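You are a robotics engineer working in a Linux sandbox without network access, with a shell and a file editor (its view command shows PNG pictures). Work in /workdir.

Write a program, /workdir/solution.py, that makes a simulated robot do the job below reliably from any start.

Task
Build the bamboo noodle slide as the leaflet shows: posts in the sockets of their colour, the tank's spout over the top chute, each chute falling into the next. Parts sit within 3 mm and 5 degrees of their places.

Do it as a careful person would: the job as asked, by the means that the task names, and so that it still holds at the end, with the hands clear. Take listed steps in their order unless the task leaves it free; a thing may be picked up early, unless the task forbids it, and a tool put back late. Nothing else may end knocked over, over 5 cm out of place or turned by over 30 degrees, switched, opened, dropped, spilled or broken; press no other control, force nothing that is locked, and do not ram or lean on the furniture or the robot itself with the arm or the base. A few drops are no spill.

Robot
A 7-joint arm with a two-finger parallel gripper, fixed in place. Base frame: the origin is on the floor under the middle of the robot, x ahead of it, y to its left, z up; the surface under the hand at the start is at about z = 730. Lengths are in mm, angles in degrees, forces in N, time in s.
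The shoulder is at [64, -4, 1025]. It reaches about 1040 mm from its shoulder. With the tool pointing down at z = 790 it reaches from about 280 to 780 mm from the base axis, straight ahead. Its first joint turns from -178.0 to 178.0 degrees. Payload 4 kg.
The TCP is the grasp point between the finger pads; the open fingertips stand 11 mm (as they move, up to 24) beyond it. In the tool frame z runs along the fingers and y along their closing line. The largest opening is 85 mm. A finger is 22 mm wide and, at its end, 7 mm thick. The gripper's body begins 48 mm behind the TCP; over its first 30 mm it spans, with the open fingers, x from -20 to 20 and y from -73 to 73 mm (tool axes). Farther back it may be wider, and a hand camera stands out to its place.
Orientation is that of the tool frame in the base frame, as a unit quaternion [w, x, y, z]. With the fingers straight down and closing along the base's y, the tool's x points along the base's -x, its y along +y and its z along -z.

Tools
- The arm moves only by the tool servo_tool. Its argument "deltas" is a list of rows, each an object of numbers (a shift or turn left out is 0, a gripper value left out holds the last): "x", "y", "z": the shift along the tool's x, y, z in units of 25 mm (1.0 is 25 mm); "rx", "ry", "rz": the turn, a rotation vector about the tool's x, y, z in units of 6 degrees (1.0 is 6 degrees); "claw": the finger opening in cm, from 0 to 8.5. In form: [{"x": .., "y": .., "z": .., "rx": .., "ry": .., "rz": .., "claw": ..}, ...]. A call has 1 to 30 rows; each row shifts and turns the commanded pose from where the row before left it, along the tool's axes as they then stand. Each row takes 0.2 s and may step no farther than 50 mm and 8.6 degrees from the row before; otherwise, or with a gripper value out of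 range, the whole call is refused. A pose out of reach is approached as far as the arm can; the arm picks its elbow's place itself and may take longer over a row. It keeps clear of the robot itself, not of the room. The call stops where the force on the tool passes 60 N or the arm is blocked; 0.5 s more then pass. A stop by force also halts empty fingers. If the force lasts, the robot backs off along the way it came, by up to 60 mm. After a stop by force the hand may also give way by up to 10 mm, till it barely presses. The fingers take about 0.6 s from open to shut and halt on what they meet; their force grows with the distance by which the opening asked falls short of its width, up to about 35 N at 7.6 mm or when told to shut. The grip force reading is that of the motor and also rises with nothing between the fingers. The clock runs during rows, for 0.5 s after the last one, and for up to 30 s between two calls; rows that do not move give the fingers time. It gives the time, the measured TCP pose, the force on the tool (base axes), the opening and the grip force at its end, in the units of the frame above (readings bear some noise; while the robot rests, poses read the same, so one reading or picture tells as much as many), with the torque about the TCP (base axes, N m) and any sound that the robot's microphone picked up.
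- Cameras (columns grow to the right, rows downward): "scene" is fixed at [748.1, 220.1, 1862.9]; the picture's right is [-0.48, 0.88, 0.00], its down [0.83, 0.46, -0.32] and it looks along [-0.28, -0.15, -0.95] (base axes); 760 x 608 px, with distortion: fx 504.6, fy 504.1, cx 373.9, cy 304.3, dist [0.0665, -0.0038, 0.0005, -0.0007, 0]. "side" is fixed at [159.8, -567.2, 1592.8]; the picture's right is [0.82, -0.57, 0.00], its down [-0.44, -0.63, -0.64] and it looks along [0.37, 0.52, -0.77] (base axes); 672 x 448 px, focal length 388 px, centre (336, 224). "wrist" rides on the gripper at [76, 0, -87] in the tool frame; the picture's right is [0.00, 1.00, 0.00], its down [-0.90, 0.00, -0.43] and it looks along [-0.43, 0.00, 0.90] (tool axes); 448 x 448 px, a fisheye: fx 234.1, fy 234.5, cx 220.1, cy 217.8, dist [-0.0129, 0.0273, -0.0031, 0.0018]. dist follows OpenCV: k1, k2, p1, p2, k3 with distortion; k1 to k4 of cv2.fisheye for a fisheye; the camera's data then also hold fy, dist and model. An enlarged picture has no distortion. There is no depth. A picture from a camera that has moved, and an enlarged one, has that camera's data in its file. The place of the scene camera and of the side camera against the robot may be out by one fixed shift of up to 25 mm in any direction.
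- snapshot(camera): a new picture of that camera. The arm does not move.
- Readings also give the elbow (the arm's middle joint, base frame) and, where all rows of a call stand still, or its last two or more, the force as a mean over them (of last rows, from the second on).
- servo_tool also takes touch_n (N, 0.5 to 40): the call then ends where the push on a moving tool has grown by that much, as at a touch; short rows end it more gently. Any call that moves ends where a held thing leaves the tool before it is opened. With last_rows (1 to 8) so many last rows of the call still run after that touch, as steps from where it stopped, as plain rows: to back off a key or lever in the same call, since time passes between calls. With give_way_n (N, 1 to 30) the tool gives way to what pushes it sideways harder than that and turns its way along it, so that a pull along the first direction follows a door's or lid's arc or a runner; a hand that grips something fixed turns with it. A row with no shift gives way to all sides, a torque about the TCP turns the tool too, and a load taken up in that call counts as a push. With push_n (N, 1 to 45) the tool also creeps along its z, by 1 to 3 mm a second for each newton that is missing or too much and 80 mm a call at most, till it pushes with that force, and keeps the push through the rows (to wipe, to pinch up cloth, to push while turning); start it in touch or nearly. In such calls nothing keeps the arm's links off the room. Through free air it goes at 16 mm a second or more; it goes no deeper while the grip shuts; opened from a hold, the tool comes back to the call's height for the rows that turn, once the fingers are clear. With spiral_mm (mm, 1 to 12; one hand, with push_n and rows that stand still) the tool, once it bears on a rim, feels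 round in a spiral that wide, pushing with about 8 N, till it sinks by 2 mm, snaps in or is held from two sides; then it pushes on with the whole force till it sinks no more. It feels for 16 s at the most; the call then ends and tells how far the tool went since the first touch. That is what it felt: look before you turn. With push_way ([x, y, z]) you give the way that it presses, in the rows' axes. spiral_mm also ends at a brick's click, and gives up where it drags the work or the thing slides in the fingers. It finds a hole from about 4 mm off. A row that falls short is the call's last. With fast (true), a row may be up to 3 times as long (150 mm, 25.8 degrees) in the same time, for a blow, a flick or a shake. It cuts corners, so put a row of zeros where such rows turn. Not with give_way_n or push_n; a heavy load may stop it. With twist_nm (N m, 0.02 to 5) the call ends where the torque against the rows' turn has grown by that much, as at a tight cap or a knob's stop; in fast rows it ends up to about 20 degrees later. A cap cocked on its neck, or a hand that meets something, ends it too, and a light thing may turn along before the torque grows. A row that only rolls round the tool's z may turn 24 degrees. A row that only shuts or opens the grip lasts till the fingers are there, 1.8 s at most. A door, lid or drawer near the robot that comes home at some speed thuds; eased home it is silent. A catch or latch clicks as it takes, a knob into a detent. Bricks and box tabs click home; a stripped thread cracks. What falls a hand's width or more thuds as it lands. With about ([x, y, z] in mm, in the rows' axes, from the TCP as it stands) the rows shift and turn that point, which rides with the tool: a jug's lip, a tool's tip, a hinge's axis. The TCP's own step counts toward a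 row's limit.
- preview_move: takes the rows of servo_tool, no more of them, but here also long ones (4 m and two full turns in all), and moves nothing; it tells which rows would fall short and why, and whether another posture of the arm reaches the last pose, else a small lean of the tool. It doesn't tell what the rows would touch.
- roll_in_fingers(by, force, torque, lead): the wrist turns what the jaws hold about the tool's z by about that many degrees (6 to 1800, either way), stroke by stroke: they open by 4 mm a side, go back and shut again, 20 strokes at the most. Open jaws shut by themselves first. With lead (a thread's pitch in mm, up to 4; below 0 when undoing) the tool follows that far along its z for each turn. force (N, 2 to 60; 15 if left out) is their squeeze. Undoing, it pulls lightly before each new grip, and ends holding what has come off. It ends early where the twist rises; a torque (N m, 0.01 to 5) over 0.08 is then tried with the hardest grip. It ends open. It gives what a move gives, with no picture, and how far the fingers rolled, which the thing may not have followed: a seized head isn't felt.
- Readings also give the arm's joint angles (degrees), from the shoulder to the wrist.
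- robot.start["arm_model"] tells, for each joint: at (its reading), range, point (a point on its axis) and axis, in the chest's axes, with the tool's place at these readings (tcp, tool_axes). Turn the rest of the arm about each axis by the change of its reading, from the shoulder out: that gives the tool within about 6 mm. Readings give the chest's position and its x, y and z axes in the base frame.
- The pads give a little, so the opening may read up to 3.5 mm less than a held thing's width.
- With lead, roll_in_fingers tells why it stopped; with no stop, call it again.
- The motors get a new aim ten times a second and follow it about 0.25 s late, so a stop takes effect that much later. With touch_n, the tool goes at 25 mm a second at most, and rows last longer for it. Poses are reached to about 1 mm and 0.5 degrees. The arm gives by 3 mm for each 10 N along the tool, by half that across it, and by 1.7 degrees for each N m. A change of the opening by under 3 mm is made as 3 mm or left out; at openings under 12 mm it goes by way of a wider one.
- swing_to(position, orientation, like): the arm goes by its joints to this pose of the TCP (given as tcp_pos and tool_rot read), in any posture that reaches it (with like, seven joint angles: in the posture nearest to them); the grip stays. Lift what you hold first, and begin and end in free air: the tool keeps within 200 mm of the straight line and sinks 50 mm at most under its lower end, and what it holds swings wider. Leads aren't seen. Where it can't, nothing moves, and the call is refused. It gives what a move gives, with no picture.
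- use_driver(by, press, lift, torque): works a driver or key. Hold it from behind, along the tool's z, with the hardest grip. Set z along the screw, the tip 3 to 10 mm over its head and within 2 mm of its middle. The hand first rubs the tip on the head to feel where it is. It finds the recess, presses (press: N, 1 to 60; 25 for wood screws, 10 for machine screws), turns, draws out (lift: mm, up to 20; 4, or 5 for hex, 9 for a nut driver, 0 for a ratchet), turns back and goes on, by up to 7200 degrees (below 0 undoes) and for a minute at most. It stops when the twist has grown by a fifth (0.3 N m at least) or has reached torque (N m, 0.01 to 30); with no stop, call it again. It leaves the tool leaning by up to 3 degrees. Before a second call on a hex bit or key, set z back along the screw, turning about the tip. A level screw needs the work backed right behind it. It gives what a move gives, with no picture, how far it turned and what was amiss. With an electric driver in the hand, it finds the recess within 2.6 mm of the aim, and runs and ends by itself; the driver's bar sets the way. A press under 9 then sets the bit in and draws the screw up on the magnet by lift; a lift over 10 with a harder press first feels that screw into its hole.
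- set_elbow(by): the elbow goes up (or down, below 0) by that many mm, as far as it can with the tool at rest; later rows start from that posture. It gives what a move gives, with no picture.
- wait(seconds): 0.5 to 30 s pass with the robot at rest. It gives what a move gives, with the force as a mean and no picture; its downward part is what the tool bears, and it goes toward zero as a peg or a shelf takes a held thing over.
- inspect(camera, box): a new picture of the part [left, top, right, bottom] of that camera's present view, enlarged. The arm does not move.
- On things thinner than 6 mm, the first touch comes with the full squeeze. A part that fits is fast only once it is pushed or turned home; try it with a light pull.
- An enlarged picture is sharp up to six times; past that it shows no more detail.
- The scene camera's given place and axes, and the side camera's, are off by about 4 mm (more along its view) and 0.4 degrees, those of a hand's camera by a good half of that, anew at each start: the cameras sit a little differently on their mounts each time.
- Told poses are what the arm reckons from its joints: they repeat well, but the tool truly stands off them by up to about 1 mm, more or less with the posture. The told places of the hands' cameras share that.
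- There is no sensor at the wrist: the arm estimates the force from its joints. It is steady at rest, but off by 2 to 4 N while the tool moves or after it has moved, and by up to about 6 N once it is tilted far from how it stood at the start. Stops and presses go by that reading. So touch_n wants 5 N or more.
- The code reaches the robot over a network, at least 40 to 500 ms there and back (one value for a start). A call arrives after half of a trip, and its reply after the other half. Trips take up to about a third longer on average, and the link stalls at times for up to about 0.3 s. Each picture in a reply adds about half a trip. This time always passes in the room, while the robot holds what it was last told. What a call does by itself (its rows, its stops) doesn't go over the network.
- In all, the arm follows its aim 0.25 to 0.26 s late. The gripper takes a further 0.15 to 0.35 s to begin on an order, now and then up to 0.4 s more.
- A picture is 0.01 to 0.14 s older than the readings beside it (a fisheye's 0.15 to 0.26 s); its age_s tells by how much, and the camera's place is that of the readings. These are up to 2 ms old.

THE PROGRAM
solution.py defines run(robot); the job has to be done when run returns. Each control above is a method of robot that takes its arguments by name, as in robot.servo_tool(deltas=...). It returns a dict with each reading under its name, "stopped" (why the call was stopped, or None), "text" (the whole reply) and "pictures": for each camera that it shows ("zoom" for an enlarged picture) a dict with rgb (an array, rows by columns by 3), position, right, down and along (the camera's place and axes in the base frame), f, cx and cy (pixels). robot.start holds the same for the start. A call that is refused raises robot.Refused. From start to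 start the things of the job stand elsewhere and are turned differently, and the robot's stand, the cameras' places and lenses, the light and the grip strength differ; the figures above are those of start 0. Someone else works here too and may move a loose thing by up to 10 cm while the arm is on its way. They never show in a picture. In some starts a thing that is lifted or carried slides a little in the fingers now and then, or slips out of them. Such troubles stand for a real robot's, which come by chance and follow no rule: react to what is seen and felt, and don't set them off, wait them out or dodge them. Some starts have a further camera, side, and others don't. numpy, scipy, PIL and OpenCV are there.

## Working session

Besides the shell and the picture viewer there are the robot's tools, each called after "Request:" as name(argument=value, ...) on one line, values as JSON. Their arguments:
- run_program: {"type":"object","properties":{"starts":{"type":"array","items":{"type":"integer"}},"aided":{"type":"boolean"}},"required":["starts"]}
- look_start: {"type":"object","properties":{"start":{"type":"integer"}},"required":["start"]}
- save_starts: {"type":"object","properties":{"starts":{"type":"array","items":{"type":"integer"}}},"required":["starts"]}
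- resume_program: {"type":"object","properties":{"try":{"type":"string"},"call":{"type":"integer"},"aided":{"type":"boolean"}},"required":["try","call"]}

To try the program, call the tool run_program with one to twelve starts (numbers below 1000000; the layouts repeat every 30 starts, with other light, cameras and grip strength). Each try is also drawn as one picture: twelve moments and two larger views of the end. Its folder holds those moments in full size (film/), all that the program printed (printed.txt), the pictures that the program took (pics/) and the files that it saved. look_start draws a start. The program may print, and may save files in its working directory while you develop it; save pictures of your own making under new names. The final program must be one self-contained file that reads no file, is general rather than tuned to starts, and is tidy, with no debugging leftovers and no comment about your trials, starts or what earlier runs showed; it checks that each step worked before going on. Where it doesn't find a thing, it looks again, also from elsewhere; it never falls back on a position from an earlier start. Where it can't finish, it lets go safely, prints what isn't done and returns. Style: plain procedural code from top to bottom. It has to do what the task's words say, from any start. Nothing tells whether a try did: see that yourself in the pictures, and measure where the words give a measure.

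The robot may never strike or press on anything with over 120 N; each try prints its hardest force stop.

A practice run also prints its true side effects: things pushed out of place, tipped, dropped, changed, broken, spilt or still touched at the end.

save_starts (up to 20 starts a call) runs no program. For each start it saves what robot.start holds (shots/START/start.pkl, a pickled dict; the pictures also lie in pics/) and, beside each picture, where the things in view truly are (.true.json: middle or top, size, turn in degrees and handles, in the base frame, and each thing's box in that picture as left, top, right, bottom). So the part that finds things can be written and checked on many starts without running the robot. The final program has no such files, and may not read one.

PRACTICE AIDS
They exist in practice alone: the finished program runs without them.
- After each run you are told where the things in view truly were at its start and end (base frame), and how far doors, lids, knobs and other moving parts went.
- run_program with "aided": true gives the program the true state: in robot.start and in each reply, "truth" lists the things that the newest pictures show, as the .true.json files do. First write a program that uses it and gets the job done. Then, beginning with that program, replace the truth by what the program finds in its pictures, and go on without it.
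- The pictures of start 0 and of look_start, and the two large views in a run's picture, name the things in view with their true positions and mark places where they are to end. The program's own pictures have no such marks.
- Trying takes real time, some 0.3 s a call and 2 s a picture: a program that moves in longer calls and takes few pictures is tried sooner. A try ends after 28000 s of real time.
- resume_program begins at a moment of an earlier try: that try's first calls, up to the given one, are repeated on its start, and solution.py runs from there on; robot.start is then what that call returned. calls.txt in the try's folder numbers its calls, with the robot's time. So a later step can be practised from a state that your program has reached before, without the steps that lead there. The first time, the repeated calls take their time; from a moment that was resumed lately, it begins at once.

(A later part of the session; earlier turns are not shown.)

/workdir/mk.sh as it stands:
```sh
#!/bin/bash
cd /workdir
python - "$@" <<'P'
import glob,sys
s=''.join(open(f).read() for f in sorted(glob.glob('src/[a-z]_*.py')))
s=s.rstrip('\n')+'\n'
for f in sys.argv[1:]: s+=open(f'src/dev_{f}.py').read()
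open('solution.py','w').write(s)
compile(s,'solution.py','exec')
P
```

```bash
cd /workdir; cat src/g_look.py
```

```text
# ---------------------------------------------------------------- going and looking

SURVEY = [(azimuth, 430) for azimuth in (-60, -32, -2, 30, 62)] + [(azimuth, 690) for azimuth in (68, 47, 25, 3, -19, -41)]
SURVEY_HEIGHT = 520
THERE = 0.18  # the least score of a thing that hasn't moved
SLID = 6  # a shift in the fingers, in mm or degrees, that calls for a new plan


def check_grip(cell):
    if cell.held and cell.gap < cell.grasp.width / 2:
        part, cell.held = cell.held, None
        cell.things = [other for other in cell.things if other is not part]
        raise RuntimeError(f"the {part.kind} has slipped out")


def check_arrival(cell, arrived):
    if not arrived:
        pause(cell, 1)
        check_grip(cell)
        raise RuntimeError("the hand met something")


def go(cell, pose, step=40):
    """Move straight through free air."""
    if max(apart(cell.aim, pose)) > 0.2:
        check_arrival(cell, move(cell, pose, step))


def cross(cell, pose):
    """Go by the joints, in pieces short enough for the arm to swing."""
    leg, pieces = by_joints(cell.aim, pose), 1 + int(abs(joints_at(pose) - joints_at(cell.aim))[:3].max() / 55)
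    for share in np.arange(1, pieces + 1) / pieces:
        try:
            check_arrival(cell, swing(cell, leg(share)))
        except cell.robot.Refused:
            check_arrival(cell, follow(cell, steps(by_joints(cell.aim, leg(share)), 40)))


def look(cell, points=None):
    """A view of the hand camera, enlarged about the points or else as wide as it goes."""
    pause(cell)
    check_grip(cell)
    if cell.held:
        cell.held.pose = cell.tool @ cell.grip
    lens, centre, half = cell.robot.start["pictures"]["wrist"], np.full(2, 224), 160
    if points is not None:
        local = apply(inv(cell.tool @ CAMERA), points)
        pixels = unit(local[:, :2]) * np.arctan2(norm(local[:, :2], axis=1), local[:, 2])[:, None] * lens["f"]
        pixels = np.clip(pixels + [lens["cx"], lens["cy"]], [60, 45], [388, 330])
        half = np.clip(np.ptp(pixels, axis=0).max() / 2 + 15, 45, 140)
        centre = np.clip((pixels.min(0) + pixels.max(0)) / 2, np.array([50, 35]) + half, 398 - half)
    box = np.r_[centre - half, centre + half].round().astype(int).tolist()
    return as_view(cell.robot.inspect(camera="wrist", box=box)["pictures"]["zoom"], cell.tool, cell.gap)


def points_of(part):
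    return apply(part.pose, model(part.kind).cloud[::3])


def on_table(part):
    return points_of(part)[:, 2].min() < TABLE + 3


def refit(cell, part, views, doubt=6.0):
    """Fit a thing that rests on the table or on other things."""
    spins = 1e-4 if part.kind in ROUND and abs(part.pose[2, 2]) > 0.9 else 1
    starts = [part.pose]
    if on_table(part):
        if part.kind in ("cup", "tank") and abs(part.pose[2, 2]) > 0.9:  # its outline is much the same upside down
            starts.append(resting(part.kind, part.pose @ turn("x", 180)))
            return fit_from(cell, part, views, [(pose, ON_TABLE * [1, 1, 1, 1, 1, spins]) for pose in starts])
        return fit(cell, part, views, ON_TABLE * [1, 1, 1, 1, 1, spins], doubt=doubt)
    if part.kind == "flag":  # it may lean and turn in its socket
        starts += [part.pose @ turn("z", way) @ turn("y", 3) @ turn("z", spin - way)
                   for way in range(0, 360, 60) for spin in (0, 12, -12)]
        starts += [part.pose @ turn("z", spin) for spin in range(24, 340, 12)]
    return fit_from(cell, part, views, [(pose, (3, 3, 1, 2, 2, 3 * spins)) for pose in starts])


def sight_held(cell):
    """Look at the part in the fingers, where it may have slid along the pads, swung or rolled.

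    Gives the view, and the larger of the distance and the angle by which the part has shifted.
    """
    part, hinge = cell.held, cell.grasp.hinge
    points = apply(cell.tool @ cell.grip, model(part.kind).cloud)
    view = look(cell, np.vstack([points, points - [0, 0, 15]]))
    square = cell.tool @ inv(cell.grasp.pose) @ hinge
    slip = inv(square) @ part.pose @ hinge
    pitch, _, roll = Rotation.from_matrix(slip[:3, :3]).as_euler("YZX", degrees=True)
    down = unit(-square[2, :3] * [1, 0, 1])

    def slid(drop, aside, swung):
        place = slip[:3, 3] * [1, 0, 1] + drop * down + aside * np.cross(down, [0, 1, 0])
        return square @ shift(*place) @ turn("y", pitch + swung) @ turn("x", roll) @ inv(hinge)

    starts = [(slid(*way), (4, 0.6, 4, 5, 4, 0.2)) for way in product((0, 12, 24, 36), (0, -12, 12), (0, -15, 15, -30, 30))]
    fit_from(cell, part, [view], [(slid(0, 0, 0), (1.2, 0.6, 1.2, 1.5, 1.2, 0.2))] + starts, hinge)
    if part.score < THERE:
        part.pose = slid(0, 0, 0)
    cell.grip = inv(cell.tool) @ part.pose
    return view, max(apart(slid(0, 0, 0) @ hinge, part.pose @ hinge))


def unseen(part):
    return part.score < THERE and part.edges > 30


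def check_around(cell, view, place):
    """Make sure that the loose parts near a place are where they were."""
    for part in loose_parts(cell):
        if part is not cell.held and norm((points_of(part) - place)[:, :2], axis=1).min() < 180:
            before = part.pose
            refit(cell, part, [view])
            part.pose = before
            if unseen(part):
                raise RuntimeError(f"the {part.kind} isn't where it was")


def travel(cell, goal, check=True):
    """Go to a pose, up, across and down unless it is near, with a look at what stands there before going down.

    Tells whether it got there: it stays up if its load has shifted in the fingers.
    """
    distance, degrees = apart(cell.aim, goal)
    down = [goal]
    if distance > 130 or degrees > 25 or leg_clearance(cell, obstacles(cell, cell.held), straight(cell.aim, goal)) < 5:
        up, across, down = route(cell, goal)
        for pose in up:
            go(cell, pose)
        for pose in across:
            cross(cell, pose)
        if check:
            if cell.held and sight_held(cell)[1] > SLID:
                return False
            check_around(cell, look(cell), goal[:3, 3])
    for pose in down:
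        go(cell, pose)
    return True


def calibrate(cell, far_views):
    """Find how the camera sits on its mount, from far views of the board and near ones with the hand turned round."""
    centre, views = middle(cell.board), list(far_views)
    azimuth = angle(centre[1], centre[0] - SHOULDER[0])
    for height, rolls in (280, (-120, 0, 120)), (110, (120, 0, -120)):
        for roll in rolls:
            pose = shift(*centre[:2], TABLE + BOARD_TOP + height) @ turn("z", azimuth + 180 + roll) @ DOWN
            leg = by_joints(cell.aim, pose)
            if leg_clearance(cell, obstacles(cell), leg) > 25 and apart(cell.aim, pose)[0] < 250:
                cross(cell, pose)
            elif joint_room(pose) > 0 and clearance(obstacles(cell), pose, cell.gap) > 25:
                travel(cell, pose, False)
            else:
                continue
            views.append(look(cell, apply(cell.board.pose, model("board").cloud)))
    for doubt in 8, 3:
        fit(cell, cell.board, views, doubt=doubt, mount_spread=np.array([3, 3, 3, 0.4, 0.4, 0.4]))


def rise(cell, height):
    for pose in way_up(cell, obstacles(cell), cell.aim, height)[0] if cell.things else [raised(cell.aim, height)]:
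        go(cell, pose)


def survey_views(cell, spots):
    """Views straight down on the table from high above everything."""
    poses = [looking_down(*spot, SURVEY_HEIGHT) for spot in spots]
    rise(cell, max(poses[0][2, 3], cell.aim[2, 3]))
    set_gap(cell, 85)
    views = []
    for pose in poses:
        cross(cell, pose)
        views.append(look(cell, apply(pose @ CAMERA, np.array([[-250, -250, 520], [250, 250, 520]]))))
    return views


def misfit(part, seat):
    """How far a part is from its seat, as a share of what is allowed. Heights are seen less well than places."""
    offset = inv(seat) @ part.pose
    centre = IN_SOCKET if part.kind == "flag" else model(part.kind).middle * [0, 0, 1]
    tilt = angle(norm(offset[:2, 2]), offset[2, 2]) if part.kind in ROUND else apart(seat, part.pose)[1]
    most = 1.8 if part.kind == "tub" else 4.5  # a tub with one side on its ring leans but little
    return max(norm((apply(offset, centre) - centre) / [3, 3, 4]), tilt / most)


def fit_on_seat(cell, part, seat, views):
    yaws, spin = ((0,), 1e-3) if part.kind in ROUND else ((0, *range(-170, 180, 20)), 3)
    return fit_from(cell, part, views, [(seat @ turn("z", yaw), (3, 3, 1, 2, 2, spin)) for yaw in yaws])


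def missing_kinds(cell):
    missing = ["board", "leaflet"] + [step.kind for step in STEPS]
    for part in cell.things:
        missing.remove(part.kind)
    return missing


def search_missing(cell, views):
    """Search for what is missing: on the table, then on the free seats, then askew on other things."""
    search(cell, missing_kinds(cell), views, fallen=cell.table is not None)
    search(cell, missing_kinds(cell), views, 15, True)
    for step in [STEPS[number] for number in open_steps(cell)]:
        if step.kind in missing_kinds(cell) and all(placed(cell, below) for below in step.on):
            part = thing(step.kind, cell.board.pose @ step.pose)
            seen = fit_on_seat(cell, part, part.pose, views) > FOUND and part.edges > 80
            if seen and all(norm(middle(other) - middle(part)) > 20 for other in cell.things if other.kind == step.kind):
                cell.things.append(part)
    for level in 8, BOARD_TOP + 5, BOARD_TOP + 25:
        search(cell, [kind for kind in missing_kinds(cell) if kind in DEPTH], views, 8, True, level)


def sort_posts(cell, views):
    """Share the colours out anew among the standing posts, which look much alike."""
    posts = [part for part in loose_parts(cell) if part.kind in POSTS and part.pose[2, 2] > 0.9]
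    kinds, scores = [post.kind for post in posts], []
    for post, own in zip(posts, kinds):
        pose, score = post.pose, {}
        for kind in dict.fromkeys(kinds):
            post.kind = kind
            score[kind] = fit(cell, post, views, doubt=3)
            post.kind, post.pose = own, pose
        scores += [score[kind] for kind in kinds]
    for post, column in zip(posts, linear_sum_assignment(np.reshape(scores, (len(posts),) * 2), maximize=True)[1]):
        post.kind = kinds[column]


def check_built(cell, views):
    """Count parts that are seen to be off their seats, and all that rests on them, as loose again."""
    for number, step in enumerate(STEPS):
        part, seat = placed(cell, number), cell.board.pose @ step.pose
        if not part:
            continue
        part.pose = seat
        if part.kind in ROUND and any(number in STEPS[other.step].on for other in cell.things if other.step):
            continue  # what it carries tells more about it
        fit_on_seat(cell, part, seat, views)
        if part.edges < 80 or part.score > THERE and misfit(part, seat) < 1.5:
            part.pose = seat
            if all(placed(cell, below) for below in step.on):
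                continue
        elif part.score < THERE:
            cell.things = [other for other in cell.things if other is not part]
        part.step = None


def find_board(cell, views):
    """Make sure of the board's place; what is built goes with it."""
    if cell.board and refit(cell, cell.board, views) > FOUND:
        return True
    known, cell.things = [part for part in cell.things if part is not cell.board], []
    lost, first = search(cell, ["board"], views, 1), not cell.board
    cell.board = cell.board if lost else cell.things[0]
    cell.things = known + [cell.board] * bool(cell.board)
    if first and not lost:
        calibrate(cell, views)
    return not lost


def survey(cell, thorough=False):
    """Look the whole table over, if need be twice: keep what is still where it was, and search for the rest."""
    views, found = [], False
    for spots in SURVEY, [(azimuth + 11, radius + 50) for azimuth, radius in SURVEY]:
        views += survey_views(cell, spots)
        found = find_board(cell, views)
        if found:
            cell.things = [part for part in cell.things
                           if part is cell.board or part.step is not None or refit(cell, part, views) > FOUND]
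            search_missing(cell, views)
            known = len(cell.things)
            check_built(cell, views)
            if len(cell.things) < known:
                search_missing(cell, views)
            sort_posts(cell, views)
            if not missing_kinds(cell) and not thorough:
                break
    if not found:
        raise RuntimeError("the board isn't to be seen")
    if cell.table is None:  # the table reaches at least as far as the things on it
        cell.table = ConvexHull(obstacles(cell)[:, :2]).equations
```

```bash
cd /workdir; cat lg.py; head -c 600 runs/027_start27/calls.txt; echo; sed -n 660,676p runs/027_start27/calls.txt; python lg.py 027_start27 640 735 | cut -c1-220
```

```text
import sys,re
run,a,b=sys.argv[1],int(sys.argv[2]),int(sys.argv[3]); pat=sys.argv[4] if len(sys.argv)>4 else None
for l in open(f'/workdir/runs/{run}/log.txt'):
    m=re.match(r'\[(\d+) ',l)
    if m and a<=int(m.group(1))<=b:
        l=re.sub(r'\s+',' ',l.rstrip()).replace('[ ','[').replace(' ]',']').replace('-0. ','0 ').replace(' 0. ',' 0 ')
        if pat and not re.search(pat,l): continue
        if not pat and re.match(r'\[\d+ \d+s\] \w+ (None|\d+) ',l) and 'lowered' not in l and 'twist' not in l: continue
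        print(re.sub("was asked; the commanded.*got","",l)[:170])
1 1.6 s servo_tool
2 2.5 s servo_tool
3 10.3 s swing_to
4 11.4 s wait
5 11.6 s inspect
6 13.8 s swing_to
7 15.0 s wait
8 15.2 s inspect
9 17.4 s swing_to
10 18.6 s wait
11 18.7 s inspect
12 21.1 s swing_to
13 22.3 s wait
14 22.4 s inspect
15 24.7 s swing_to
16 25.9 s wait
17 26.0 s inspect
18 29.1 s swing_to
19 30.2 s wait
20 30.4 s inspect
21 32.3 s swing_to
22 33.4 s wait
23 33.6 s inspect
24 35.5 s swing_to
25 36.7 s wait
26 36.8 s inspect
27 38.9 s swing_to
28 40.1 s wait
29 40.2 s inspect
30 42.9 s swing_to
31 44.1 s wait
32 44.2 s inspect
33 46.2 s swing_to
34 47.3 s wait
35 47.5 s inspe
660 1161.8 s wait
661 1162.0 s inspect
662 1183.2 s servo_tool
663 1187.5 s swing_to
664 1188.7 s wait
665 1188.9 s inspect
666 1191.2 s servo_tool
667 1192.4 s wait
668 1192.6 s inspect
669 1194.1 s servo_tool
670 1195.3 s wait
671 1197.4 s servo_tool
672 1198.8 s servo_tool
673 1199.9 s servo_tool
674 1201.6 s wait
675 1204.5 s servo_tool
676 1206.0 s servo_tool
[641 1134s] fits lid 0.70 n94 d [0.8 0.89 -0.52 -0.2 -0.4 -0.08] at [640.45 -423.33 763.57]
[641 1134s] slip 1.3 0.7 [-1.14 -1.17 0.11 0.18 0.22] 17.7
[645 1142s] fits lid 0.52 n89 d [0.27 0.82 -0.7 0.02 0.09 -0.09] at [668.18 -181.97 1044.43]
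[645 1142s] slip 1.1 0.52 [-1.85 -0.86 0.1 0.09 0.13] 17.7
[647 1143s] fit flag 0.90 n138 d [0.05 -0.3 0 0 0 0.11] at [788.84 -362.34 736.6]
[650 1146s] fits lid 0.53 n88 d [0.22 1.16 0 0 0.04 -0.04] at [668.3 -181.94 1044.27]
[650 1146s] slip 1.2 0.53 [-1.85 -1.16 -0.07 0.05 0.1] 17.7
[652 1147s] fit board 0.57 n219 d [0.09 0.06 0.21 0.01 0 -0.11] at [611.25 -33.18 730.22]
[652 1147s] fit tank 0.43 n236 d [0.25 0.07 -0.24 0.03 -0.01 0.25] at [731.01 -140.06 949.97]
[657 1157s] lowered -1.31 off [-0.24 0.16 1.29 -0.19 0.24 0.19] force [-1.4 -1. 3.7] j3 1.2
[661 1162s] fits lid 0.65 n102 d [0.14 0.16 0.52 -0.05 -0.35 0.] at [731.33 -140.3 1002.18]
[661 1162s] misfit 0.21 [-0.38 0.08 -0.78 0.08 0.58 -0.23]
[661 1162s] ==== STEP 16 flag real 2250
[661 1162s] planned in 30.0
[661 1162s] take flag [788.65 -362.07 736.6] cost 30.5 tilt 19 joints [-20. 73. 35. 11. 56. -74.] goal [600.79 -305.29 736.6] w 12
[665 1189s] fit flag 0.89 n113 d [-0.06 -0.86 0 0. 0 -0.06] at [788.51 -362.95 736.6]
[668 1192s] fit flag 0.83 n93 d [1.18 -1.27 0 0 0 -0.15] at [789.62 -363.39 736.6]
[672 1199s] gripped 11.5 off [0.05 -0.07 -0.52 -0.05 -0.03 0.42] j3 3.2
[673 1200s] stop servo_tool stopped in row 3: the held thing left the tool; [-1.8, -2.5, -0.2] [783.3, -323.1, 787.2]
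[674 1202s] PRINT Looking again, since the flag has slipped out.
[710 1249s] fit board 0.62 n3139 d [-0.18 0.24 0 0. 0 -0.07] at [610.98 -33. 730.]
[710 1249s] fit leaflet 0.85 n307 d [0.01 -0.05 0 0 0. 0.] at [836.82 -371.52 730.]
[710 1249s] search missing []
[710 1249s] search missing []
[710 1249s] search missing []
[710 1249s] search missing []
[710 1249s] search missing []
[710 1249s] fits cup 0.51 n295 d [0.47 0.44 -0.21 -0.58 0.53 0.] at [654.3 -61.01 749.8]
[710 1249s] misfit 0.22 [-0.23 -0.21 -0.21 0.62 -0.48 0.]
[710 1249s] fits cup 0.55 n361 d [-0.06 0.68 0.14 0.78 -1.97 -0.] at [570.98 -41.07 750.16]
[710 1249s] misfit 0.47 [-0.69 -1.06 0.15 -0.92 1.91 -0.]
[710 1249s] fits sieve 0.59 n425 d [0.76 -0.44 -0.18 -0.21 -0.17 -0.] at [696.01 35.58 763.83]
[710 1249s] misfit 0.29 [-0.84 0.43 -0.18 0.19 0.18 -0.]
[710 1249s] fits chute 0.85 n658 d [1.53 -0.42 -1.26 0.64 -0.36 0.] at [566.62 50.45 793.75]
[710 1249s] misfit 0.62 [1.71 0.02 -1.25 0.67 -0.31 0.]
[710 1249s] fits chute 0.85 n409 d [0.38 -0.49 -1.36 -0.33 0.03 -0.06] at [484.87 -49.54 843.64]
[710 1249s] misfit 0.4 [-0.63 -0.42 -1.37 0.01 0.34 -0.06]
[710 1249s] fits chute 0.85 n577 d [0. -0.02 -0.67 -0.16 0.15 -0.14] at [588.85 -129.76 894.34]
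[710 1249s] misfit 0.17 [0.07 0.1 -0.66 0.17 -0.14 -0.14]
[710 1249s] fits tank 0.54 n115 d [-0.31 0.14 -0.82 -0.64 -1.47 0.2] at [731.01 -140.08 949.64]
[710 1249s] misfit 0.36 [-0.47 0.1 -0.37 0.53 1.51 0.2]
[710 1249s] fits lid 0.69 n115 d [0.24 -0.84 0.09 0.84 -0.05 0.] at [730.8 -140.58 1003.1]
[710 1249s] misfit 0.29 [-0.3 0.61 0.09 -0.84 -0.01 0.]
[710 1249s] mount [0.47 -1.85 2.63 0.14 0.1 0.1]
[710 1249s] ==== STEP 16 flag real 2378
[710 1249s] planned in 19.5
[710 1249s] take flag [791.74 -361.62 736.6] cost 31.7 tilt 19 joints [-21. 73. 35. 11. 55. 108.] goal [600.79 -305.29 736.6] w 12
[714 1288s] fit flag 0.89 n124 d [0.66 0.12 0 0 0 -0.09] at [792.28 -361.53 736.6]
[718 1293s] fit flag 0.78 n99 d [0.48 -0.59 0 0 0. -0.13] at [792.04 -362.26 736.6]
[722 1299s] gripped 11.5 off [0.16 -0.58 0.02 -0.04 0 0.28] j3 0.3
[725 1302s] fits flag 0.84 n76 d [0.55 0.51 -0.89 0.25 -1.28 0.17] at [792.86 -361.84 770.71]
[725 1302s] slip 1.3 0.84 [0.38 0.49 0.66 -1.19 0.2] 11.5
[727 1305s] REFUSED swing_to it found no way there; nothing moved
[728 1306s] stop servo_tool stopped in row 4: the held thing left the tool; [-2.3, -0.8, 0.5] [763.6, -327.9, 835.8]
[729 1308s] PRINT Looking again, since the flag has slipped out.
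```

```bash
cd /workdir; python lg.py 027_start27 730 1020 "STEP|take|gripped|slip|stop|PRINT|REFUSED|lowered|twist|planned" | cut -c1-220; echo; python lg.py 027_start57 0 2000 "flag" | grep -E "STEP|take|gripped|slip|stop|PRINT" ; echo; python lg.py 026_start27 0 2000 "STEP|take|gripped|slip|stop|PRINT|REFUSED|lowered|twist" | head -60
```

```text
[800 1412s] ==== STEP 16 flag real 2594
[800 1412s] planned in 21.0
[800 1412s] take flag [783.1 -370.84 736.6] cost 32.6 tilt 19 joints [-20. 76. 28. 14. 62. -84.] goal [600.79 -305.29 736.6] w 12
[811 1459s] gripped 11.5 off [0.39 0.02 0.08 0 0.26 -0.33] j3 2.2
[814 1462s] slip 1.2 0.61 [-0.06 -1.02 -0.02 -0.12 -0.66] 11.5
[816 1472s] stop swing_to the held thing left the tool; the commanded pose [-0.3, -1.0, 0.5] [577.1, -332.8, 820.8]
[817 1474s] PRINT Looking again, since the flag has slipped out.
[888 1581s] ==== STEP 16 flag real 2833
[888 1581s] planned in 1.2
[888 1581s] take flag [607.68 -301.06 736.6] cost 5.2 tilt 55 joints [-59. 67. 76. -63. 66. 140.] goal [739.71 -57.43 750.01] w 12
[899 1612s] gripped 12.1 off [-0.55 0.83 -0.51 0.35 0.03 -0.04] j3 -2.8
[902 1615s] slip 0.4 0.6 [-0.79 0.22 0.19 -0.17 0.09] 12.1
[907 1631s] slip 0.9 0.49 [-1.19 0.81 0.29 -0.43 0.31] 12.1
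[912 1640s] slip 0.7 0.6 [-1.51 0.6 0.26 -0.53 0.21] 11.5
[919 1652s] lowered -1.22 off [0.5 -0.07 1.14 -0.12 -0.05 -0.] force [-2. -2.3 4.6] j3 4.4
[923 1656s] ==== STEP 16 flag real 2939
[923 1656s] twist 78.4 50.0 tilt 20
[935 1676s] gripped 12.1 off [0.2 0.22 -1.02 -0.44 -0.21 0.07] j3 -0.3
[942 1686s] twist 31.7 30.0 tilt 6
[954 1706s] gripped 12.1 off [-0.72 0.22 -2.46 -0.14 0.03 0.36] j3 -0.2
[961 1714s] twist 1.6 1.5997268691747646 tilt 12
[973 1730s] gripped 11.5 off [0.5 0.28 -0.29 -0.09 0.35 -0.28] j3 1.4
[1016 1786s] PRINT The noodle slide is built.

[656 1089s] ==== STEP 16 flag real 2019
[656 1089s] take flag [788.72 -362.72 736.6] cost 30.5 tilt 19 joints [-20. 73. 35. 11. 56. -74.] goal [600.79 -305.29 736.6] w 12
[688 1163s] ==== STEP 16 flag real 2167
[688 1163s] take flag [601.17 -306.1 736.6] cost 5.2 tilt 55 joints [-60. 64. 87. -72. 59. 146.] goal [739.13 -58.17 750.] w 12
[724 1221s] ==== STEP 16 flag real 2254

[38 1521s] ==== STEP 15 lid real 1001
[38 1521s] take lid [639.74 -421.66 730.] cost 3.7 tilt 12 joints [-37. 62. 56. -2. 50. 9.] goal [730.25 -140.15 1003.] w 17.5
[49 1545s] gripped 17.7 off [0.25 0.57 -0.05 -0.45 0.08 0.36] j3 0.7
[52 1548s] slip 1.2 0.7 [-0.44 -1.16 -0.35 0.45 0.27] 17.7
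[56 1555s] slip 1.1 0.54 [-1.17 -0.84 -0.32 0.41 0.38] 17.7
[61 1559s] slip 0.9 0.53 [-1.01 -0.9 -0.4 0.4 0.35] 17.7
[68 1572s] lowered -0.96 off [0.07 -0.07 1. -0.3 0.06 -0.04] force [-1.4 -2.4 3.1] j3 0.6
[72 1576s] ==== STEP 16 flag real 1060
[80 1598s] PRINT Looking again, since the flag can't be taken to its place from where it was.
[116 1646s] ==== STEP 16 flag real 1167
[116 1646s] take flag [708.3 -362.07 736.6] cost 14.2 tilt 15 joints [-20. 71. 39. 15. 66. -76.] goal [600.79 -305.29 736.6] w 12
[127 1694s] gripped 12.1 off [0.41 -0.12 0.12 -0.06 0.11 0.11] j3 2.1
[130 1696s] slip 1.3 0.67 [0 -1.14 0.39 0.12 -0.39] 12.1
[134 1708s] slip 1.3 0.67 [-1.2 -0.47 0.06 -0.23 -0.19] 11.5
[139 1712s] slip 0.5 0.67 [-1.64 -0.26 -0.12 -0.46 0.03] 11.5
[144 1721s] lowered -0.83 off [0.33 0.28 0.95 -0.56 0.34 0.19] force [-0.2 0.6 6.5] j3 -2.3
[148 1726s] ==== STEP 16 flag real 1276
[148 1726s] take flag [601.32 -305.73 736.6] cost 5.2 tilt 55 joints [-60. 64. 86. -72. 60. 146.] goal [739.4 -57.48 750.] w 12
[160 1744s] gripped 12.1 off [-0.72 -0.15 -0.4 0.18 -0.21 -0.28] j3 -4.5
[163 1746s] slip 0.4 0.62 [-0.64 -0.13 0.5 -0.51 0.36] 12.1
[168 1763s] slip 0.4 0.49 [-0.67 0.35 0.68 -0.73 0.44] 12.1
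[173 1771s] slip 0.5 0.59 [-0.86 0.45 0.61 -1.18 0.5] 12.1
[180 1783s] lowered -0.6 off [0.3 -0.1 0.52 -0.02 -0.31 -0.1] force [-3.3 -2.3 5.1] j3 4.8
[184 1788s] ==== STEP 16 flag real 1411
[184 1788s] twist 75.6 50.0 tilt 6
[196 1805s] gripped 11.5 off [0.01 -0.03 -1.33 -0.32 0.18 -0.08] j3 -3.4
[203 1814s] twist 26.8 26.78832853840035 tilt 0
[215 1836s] gripped 12.1 off [-0.27 0.33 -0.45 0.11 0.01 -0.06] j3 104.2
[258 1892s] PRINT The noodle slide is built.
```

```bash
cd /workdir; python lg.py 027_start59 235 256 | cut -c1-220; sed -n 244,254p runs/027_start59/calls.txt; cat runs/027_start59/printed.txt
```

```text
[235 424s] fits red 0.54 n103 d [-0.04 -0.33 -0.2 0.08 -0.97 -0.] at [390.01 -11.96 749.87]
[235 424s] misfit 0.27 [-1.04 0.45 -0.2 -0.12 0.85 -0.11]
[235 424s] ==== STEP 5 red real 916
[235 424s] planned in 4.3
[235 424s] take red [315.13 525.8 730.] cost 5.1 tilt 0 joints [64. 53. 75. 0 52. -2.] goal [385.95 88.42 750.] w 30
[241 435s] fit chute 0.88 n312 d [-0.2 0.24 0 0 0 -0.06] at [474.6 389.02 730.]
[241 435s] fit white 0.74 n202 d [0.02 0.01 0 0 0. -0.] at [377.01 449.6 730.]
[241 435s] fit yellow 0.54 n25 d [-0.61 0.26 0 0 0. 0.] at [334.43 360.04 730.]
[241 435s] fit red 0.68 n152 d [-0.26 -0.54 0 0 0 -0.] at [314.87 525.26 730.]
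[244 438s] fit red 0.76 n120 d [0.03 -0.14 0 0. 0 0.] at [315.17 525.66 730.]
[248 446s] gripped 30.0 off [-0.45 -0.07 0.2 0.18 -0.29 0.21] j3 -1.6
[250 448s] PRINT Looking again, since the red has slipped out.
[251 449s] stop servo_tool stopped in row 1: the held thing left the tool; [-1.9, -1.2, 0.3] [315.5, 526.0, 813.5]
[252 451s] PRINT Looking again, since the hand met something.
244 438.5 s inspect
245 440.2 s servo_tool
246 441.4 s wait
247 443.7 s servo_tool
248 445.7 s servo_tool
249 447.3 s servo_tool
250 448.5 s wait
251 449.2 s servo_tool
252 450.9 s wait
253 453.8 s servo_tool
254 455.5 s servo_tool
[250] Looking again, since the red has slipped out.
[252] Looking again, since the hand met something.
[793] The noodle slide is built.
```

```bash
cd /workdir; cat src/d_vision.py src/e_search.py
```

```text
# ---------------------------------------------------------------- fitting the models to pictures

ON_TABLE = np.array([20, 20, 0.01, 0.001, 0.001, 20])  # how freely a thing at rest may shift and turn
STEP = 1.5  # px to either side of an edge at which its colours are read


def thing(kind, pose):
    return SimpleNamespace(kind=kind, pose=pose, step=None, score=0.0, edges=0)


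def middle(part):
    return apply(part.pose, model(part.kind).middle)


def as_view(picture, tool, gap):
    told = shift(*picture["position"])
    left, _, right = np.linalg.svd(np.c_[picture["right"], picture["down"], picture["along"]])
    told[:3, :3] = left @ right
    return SimpleNamespace(image=features(cv2.GaussianBlur(picture["rgb"].astype(np.float32), (0, 0), 0.6)),
                           told=told, f=picture["f"], centre=np.array([picture["cx"], picture["cy"]]) - 0.5,
                           fingers=surface(finger_faces(gap, tool)))


def project(view, local):
    return local[..., :2] / np.maximum(local[..., 2:], 1) * view.f + view.centre


def in_picture(view, pixels, margin=0):
    return ((pixels > margin) & (pixels < np.array(view.image.shape[1::-1]) - 1 - margin)).all(-1)


def sample(image, pixels):
    return cv2.remap(image, pixels.astype(np.float32), None, cv2.INTER_LINEAR, borderMode=cv2.BORDER_REPLICATE)


def cast(view, eye, shapes, pixels):
    """What the pixels should show, given (surface, pose) pairs: depth, colour and the pair's number."""
    low, high = pixels.min(0), pixels.max(0)
    found = []
    for number, (shape, pose) in enumerate(shapes):
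        local = inv(eye) @ pose
        quads, normals = apply(local, shape.quads), shape.normals @ local[:3, :3].T
        offsets, flat = (quads[:, 0] * normals).sum(1), project(view, quads)
        keep = (offsets < 0) & (quads[..., 2].min(1) > 5) & (flat.min(1) < high).all(1) & (flat.max(1) > low).all(1)
        light = 0.7 + 0.3 * shape.normals[keep] @ pose[2, :3]
        found.append((flat[keep], normals[keep], offsets[keep], shape.colours[keep] * light[:, None],
                      np.full(keep.sum(), number)))
    flat, normals, offsets, colours, numbers = map(np.concatenate, zip(*found))
    (left, top), (right, bottom), (u, v) = flat.min(1).T, flat.max(1).T, pixels.T[..., None]
    ray, face = np.nonzero((u >= left) & (u <= right) & (v >= top) & (v <= bottom))
    corners = flat[face] - pixels[ray, None]
    after = np.roll(corners, -1, 1)
    inside = (corners[..., 0] * after[..., 1] - corners[..., 1] * after[..., 0] < 1e-6).all(1)
    ray, face = ray[inside], face[inside]
    reach = offsets[face] / (((pixels[ray] - view.centre) / view.f * normals[face, :2]).sum(1) + normals[face, 2])
    order = np.argsort(-reach)
    ray, face = ray[order], face[order]
    depth, colour, number = np.full(len(pixels), 1e4), np.tile(COLOURS["table"], (len(pixels), 1)), np.full(len(pixels), -1)
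    depth[ray], colour[ray], number[ray] = reach[order], colours[face], numbers[face]
    return depth, colour, number


def outline(cell, part, view):
    """The part's edges that the view should show: points, normals in the picture and colour steps."""
    shape, eye = model(part.kind), view.told @ cell.mount
    local = inv(eye) @ part.pose
    points, normals = apply(local, shape.points), shape.normals @ local[:3, :3].T
    facing = (normals[shape.sides] * points[:, None]).sum(2) < 0
    keep = facing.any(1) & (shape.crisp | ~facing.all(1)) & (points[:, 2] > 20) & in_picture(view, project(view, points), 4)
    if keep.sum() < 4:
        return None
    points, pixels = points[keep], project(view, points[keep])
    run = unit(project(view, points + 0.1 * shape.tangents[keep] @ local[:3, :3].T) - pixels)
    across = np.c_[run[:, 1], -run[:, 0]]
    shapes, way = [(view.fingers, np.eye(4)), (shape, part.pose)], unit(middle(part) - eye[:3, 3])
    for other in cell.things:
        offset = middle(other) - eye[:3, 3]
        if other is not part and norm(np.cross(offset, way)) < model(other.kind).radius + 1.5 * shape.radius:
            shapes.append((model(other.kind), other.pose))
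    depth, colour, number = cast(view, eye, shapes, np.vstack([pixels + STEP * across, pixels - STEP * across, pixels]))
    depth, colour, number = depth.reshape(3, -1), features(colour).reshape(3, -1, 3), number.reshape(3, -1)
    change = colour[0] - colour[1]
    keep = (depth[2] > points[:, 2] - 2) & (number != 0).all(0) & (number[:2] == 1).any(0) & (norm(change, axis=1) > 0.1)
    if keep.sum() < 4:
        return None
    return SimpleNamespace(points=apply(eye, points[keep]), pixels=pixels[keep], across=across[keep], change=change[keep])


def match(view, edges, reach):
    """Look across each edge for its colour step: how many px off it lies, and how like it is."""
    offsets = np.arange(-np.ceil(reach) - STEP - 0.5, np.ceil(reach) + STEP + 0.6, 0.5)
    colours = sample(view.image, edges.pixels[:, None] + offsets[:, None] * edges.across[:, None])
    lag = int(4 * STEP)
    change, offsets = colours[:, lag:] - colours[:, :-lag], offsets[:-lag] + STEP
    size = norm(edges.change, axis=1)[:, None]
    response = (change * edges.change[:, None]).sum(2) / size
    likeness = np.clip(response / (0.4 * size + 0.04), 0, 1) * np.clip(2.5 * response / (norm(change, axis=2) + 1e-6) - 1, 0, 1)
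    before, here, after = response[:, :-2], response[:, 1:-1], response[:, 2:]
    likeness = likeness[:, 1:-1] * (here >= before) * (here > after)
    peak = offsets[1:-1] + 0.25 * np.clip((before - after) / np.minimum(before - 2 * here + after, -1e-6), -1, 1)
    best = np.arange(len(size)), np.argmax(likeness * (1 + here / size).clip(1, 2) * np.exp(-0.5 * (peak / reach) ** 2), 1)
    return peak[best], likeness[best]


def sensitivity(view, eye, points, across, frame):
    """How many px each edge point moves across its edge for shifts and turns in the frame."""
    local = apply(inv(eye), points)
    slope = np.c_[across, -(across * local[:, :2]).sum(1) / local[:, 2]] * view.f / local[:, 2:]
    slope = slope @ eye[:3, :3].T @ frame[:3, :3]
    return np.c_[slope, np.radians(np.cross(apply(inv(frame), points), slope))]


def fit(cell, part, views, spread=ON_TABLE, frame=None, doubt=6.0, mount_spread=np.full(6, 1e-4)):
    """Move the part's model onto its edges in the views, from up to about doubt mm off.

    The spreads say how freely the part, in the frame, and the camera on its mount may shift and
    turn. The part's score becomes the share of its edges that are found where they should be.
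    """
    if frame is None:
        frame = shift(*middle(part))
    stiffness, total = 1 / np.r_[spread, mount_spread] ** 2, np.zeros(12)
    for narrowing in (1, 0.6, 0.3, 0.1, 0):
        seen = []
        for view in views:
            edges, eye = outline(cell, part, view), view.told @ cell.mount
            if edges:
                scale = view.f / norm(edges.points - eye[:3, 3], axis=1).mean()
                reach = np.hypot(1.5, 0.5 * scale) + narrowing * doubt * scale
                slopes = [sensitivity(view, eye, edges.points, edges.across, axes) for axes in (frame, eye)]
                seen.append((*match(view, edges, reach), np.c_[slopes[0], -slopes[1]], np.full(len(edges.points), reach)))
        if not seen:
            part.score = part.edges = 0
            return 0
        offsets, likeness, slopes, reach = map(np.concatenate, zip(*seen))
        change = np.zeros(12)
        for softness in (0.8, 0.6, 0.4, 0.3, 0.3, 0.3):
            weights = likeness / (1 + ((offsets - slopes @ change) / (softness * reach)) ** 2) / reach ** 2
            change = np.linalg.solve(slopes.T * weights @ slopes + np.diag(stiffness),
                                     slopes.T * weights @ offsets - stiffness * total)
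        total += change
        part.pose = frame @ from_vector(change[:6]) @ inv(frame) @ part.pose
        cell.mount = cell.mount @ from_vector(change[6:])
    found = likeness * np.exp(-0.5 * ((offsets - slopes @ change) / (0.87 * reach)) ** 2)
    part.edges, part.score = len(found), found.sum() / (len(found) + 10)
    return part.score


def fit_from(cell, part, views, starts, pivot=np.eye(4)):
    """Fit from each of several poses, given with their spreads in a frame on the part.

    The first pose is the likeliest, so another has to be seen well and to beat it clearly.
    """
    fits = []
    for part.pose, spread in starts:
        for doubt in min(8, 2.5 * max(spread[:3])), 2:
            fit(cell, part, views, np.array(spread), part.pose @ pivot, doubt)
        if not fits or part.score > 0.35 + 8 / (part.edges + 1):
            fits.append((part.score * part.edges / (part.edges + 30) - 0.1 * bool(fits), part.pose, part.score, part.edges))
        if fits[0][2] > 0.5 and max(apart(starts[0][0], fits[0][1])) < 3:
            break
    _, part.pose, part.score, part.edges = max(fits, key=lambda option: option[0])
    return part.score


# ---------------------------------------------------------------- finding things on the table

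GRID = 3.0
FOUND = 0.4  # the least score of a thing that is there
CORNER, FAR_CORNER = np.array([150.0, -800.0]), np.array([1050.0, 850.0])
ROUND = (*POSTS, "cup", "tub", "sieve", "lid")


def resting(kind, pose):
    """The pose, lowered or raised onto the table."""
    return shift(z=TABLE - apply(pose, model(kind).cloud)[:, 2].min()) @ pose


def rests(kind, fallen):
    """The ways in which a kind of thing may lie on the table."""
    if kind == "flag":
        return [turn("x", 90) @ turn("z", -8), turn("x", -90) @ turn("z", 8)]
    others = {"cup": [turn("y", 82.3), DOWN], "tank": [turn("y", 90) @ turn("z", roll) for roll in range(70, 300, 31)] + [DOWN],
              "chute": [turn("x", roll) @ turn("y", -6) for roll in (82.8, -82.8, 180)], **dict.fromkeys(POSTS, [turn("y", 90)])}
    return [np.eye(4)] + others.get(kind, []) * fallen


def mosaic(cell, views, height):
    """The views laid together on a level plane, on which things of that height come out sharp."""
    x, y = np.meshgrid(*[np.arange(low, high, GRID, np.float32) for low, high in zip(CORNER, FAR_CORNER)])
    points = np.dstack([x, y, np.full_like(x, TABLE + height)])
    total, weights = features(COLOURS["table"]), 1
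    for view in views:
        to_eye = inv(view.told @ cell.mount).astype(np.float32)
        free = np.pad(np.ones(np.array(view.image.shape[:2]) - 2, np.uint8), 1)
        for quad in project(view, apply(to_eye, view.fingers.quads)):
            cv2.fillConvexPoly(free, quad.astype(np.int32), 0)
        pixels = project(view, apply(to_eye, points))
        weight = sample(cv2.distanceTransform(free, cv2.DIST_L2, 3), pixels)[..., None] ** 2
        total, weights = total + weight * sample(view.image, pixels), weights + weight
    return total / weights


def top_view(kind, pose):
    """A picture of the thing from above, its outline with a rim of table, and the height that shows most."""
    shape, half = model(kind), int(model(kind).radius / GRID) + 3
    view = SimpleNamespace(f=4000 / GRID, centre=np.zeros(2))
    eye = shift(z=TABLE + 4000) @ turn("x", 180)
    u, v = np.meshgrid(*[np.arange(-half, half + 1.0)] * 2)
    depth, colour, number = cast(view, eye, [(shape, pose)], np.c_[u.ravel(), -v.ravel()])
    picture = cv2.GaussianBlur(features(colour).reshape(*u.shape, 3), (0, 0), 0.7)
    mask = cv2.dilate((number == 0).reshape(u.shape).astype(np.float32), np.ones((5, 5)))
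    return picture, mask, 4000 - np.percentile(depth[number == 0], 30)


def agreement(ground, picture, mask, yaw):
    """For each place on the ground, how well the picture fits there when turned by the yaw."""
    spin = cv2.getRotationMatrix2D((len(mask) // 2,) * 2, -float(yaw), 1)
    pattern, weight = cv2.warpAffine(picture, spin, mask.shape), cv2.warpAffine(mask, spin, mask.shape)
    weight /= weight.sum()
    pattern -= np.tensordot(weight, pattern)
    shared = sum(cv2.filter2D(ground[..., k], -1, pattern[..., k] * weight) for k in range(3))
    variety = cv2.filter2D((ground ** 2).sum(2), -1, weight) - (cv2.filter2D(ground, -1, weight) ** 2).sum(2)
    return 2 * shared / (np.tensordot(weight, pattern ** 2).sum() + variety)


def guesses(cell, kind, rest, level, views, count):
    """Things of a kind at the free places, at a level over the table, where its top view fits the views best."""
    pose = shift(z=level) @ resting(kind, shift(*-apply(rest, model(kind).middle)) @ rest)
    picture, mask, height = top_view(kind, pose)
    ground = mosaic(cell, views, 0 if kind == "leaflet" else height)
    yaws, flips = np.arange(0, 360, 15 if len(mask) < 50 else 7.5), (0, 180)
    if kind == "leaflet":
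        yaws, flips = np.arange(-45, 46, 3), (0,)  # it faces the robot, and only its front edge lies on the table
        mask[:, np.argmax(mask.any(0)) + 7:] = 0
        mask = cv2.dilate(mask, np.ones((13, 7)))
    elif kind in ROUND and abs(rest[2, 2]) > 0.99:
        yaws = flips = (0,)
    scores = [agreement(ground, picture, mask, yaw) for yaw in yaws]
    if kind in POSTS and rest[2, 2] > 0.99:  # under its top, a post is green at every height
        picture, mask, _ = top_view(kind, resting(kind, DOWN))
        scores[0] += np.mean([agreement(mosaic(cell, views, z), picture, mask, 0)
                              for z in np.linspace(5, POSTS[kind][0] - 20, 4)], 0) * height / 80
    best, which = np.max(scores, 0), np.argmax(scores, 0)
    rows, columns = np.nonzero(best == cv2.dilate(best, np.ones((11, 11))))
    options = []
    for k in np.argsort(-best[rows, columns]):
        place = shift(*CORNER + GRID * np.array([columns[k], rows[k]])) @ turn("z", yaws[which[rows[k], columns[k]]])
        if beyond_table(cell, place[None, :2, 3]) < 120 and not crowded(cell, thing(kind, place @ pose)):
            options += [thing(kind, place @ turn("z", flip) @ pose) for flip in flips]
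        if len(options) >= count * len(flips):
            break
    return options


def beyond_table(cell, points):
    """How far the points lie outside the part of the table that is known."""
    return 0 if cell.table is None else (points @ cell.table[:, :2].T + cell.table[:, 2]).max()


def crowded(cell, part):
    """Whether much of the part would lie on the surface of a thing that is known already."""
    points = apply(part.pose, model(part.kind).cloud[::5])
    points = points[points[:, 2] > points[:, 2].min() + 8]
    return any((model(other.kind).tree.query(apply(inv(other.pose), points), distance_upper_bound=6)[0] < 6).mean() > 0.15
               for other in cell.things)


def search(cell, kinds, views, spare=3, fallen=False, level=0):
    """Add the things of these kinds that the views show to the cell. Gives the kinds not found.

    With a level, they are looked for that far over the table, where they may lie askew on other things.
    """
    options = [option for kind in dict.fromkeys(kinds) for rest in rests(kind, fallen)
               for option in guesses(cell, kind, rest, level, views, kinds.count(kind) + spare)]
    missing = list(kinds)
    for least in (0.6, 0.5, FOUND):  # the plain ones first, since they may hide some of the others
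        for option in options:
            fit(cell, option, views, np.full(6, 10) if level else ON_TABLE, doubt=6 + model(option.kind).radius / 12)
        options.sort(key=lambda option: -option.score * option.edges / (option.edges + model(option.kind).radius))
        for option in options:
            if option.kind in missing and option.score > least and option.edges > 80 and not crowded(cell, option):
                cell.things.append(option)
                missing.remove(option.kind)
        options = [option for option in options if option.kind in missing and option.score > 0.2 and not crowded(cell, option)]
    return missing
```

```bash
cd /workdir; pkill -f t_sweep; grep -cE "STUCK|NOROUTE|LOOP|NOTWIST" /tmp/sweep1.txt; tail -3 /tmp/sweep1.txt; ./mk.sh; wc solution.py; awk 'length>130' solution.py | wc -l; python -m pyflakes solution.py 2>&1 | head; grep -n "print\|open(" solution.py
```

```text
0
88 [] 27
89 [] 45
90 ['aside chute 14'] 39
 1547 10217 77103 solution.py
0
python3.13: No module named pyflakes
1518:        print(f"The hand isn't clear: {trouble}.")
1519:    print("Not done:", ", ".join(f"{STEPS[number].kind} (step {number + 1})" for number in open_steps(cell)) or "the last check")
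1535:                print("The noodle slide is built.")
1542:            print(f"Looking again, since {trouble}.")
```

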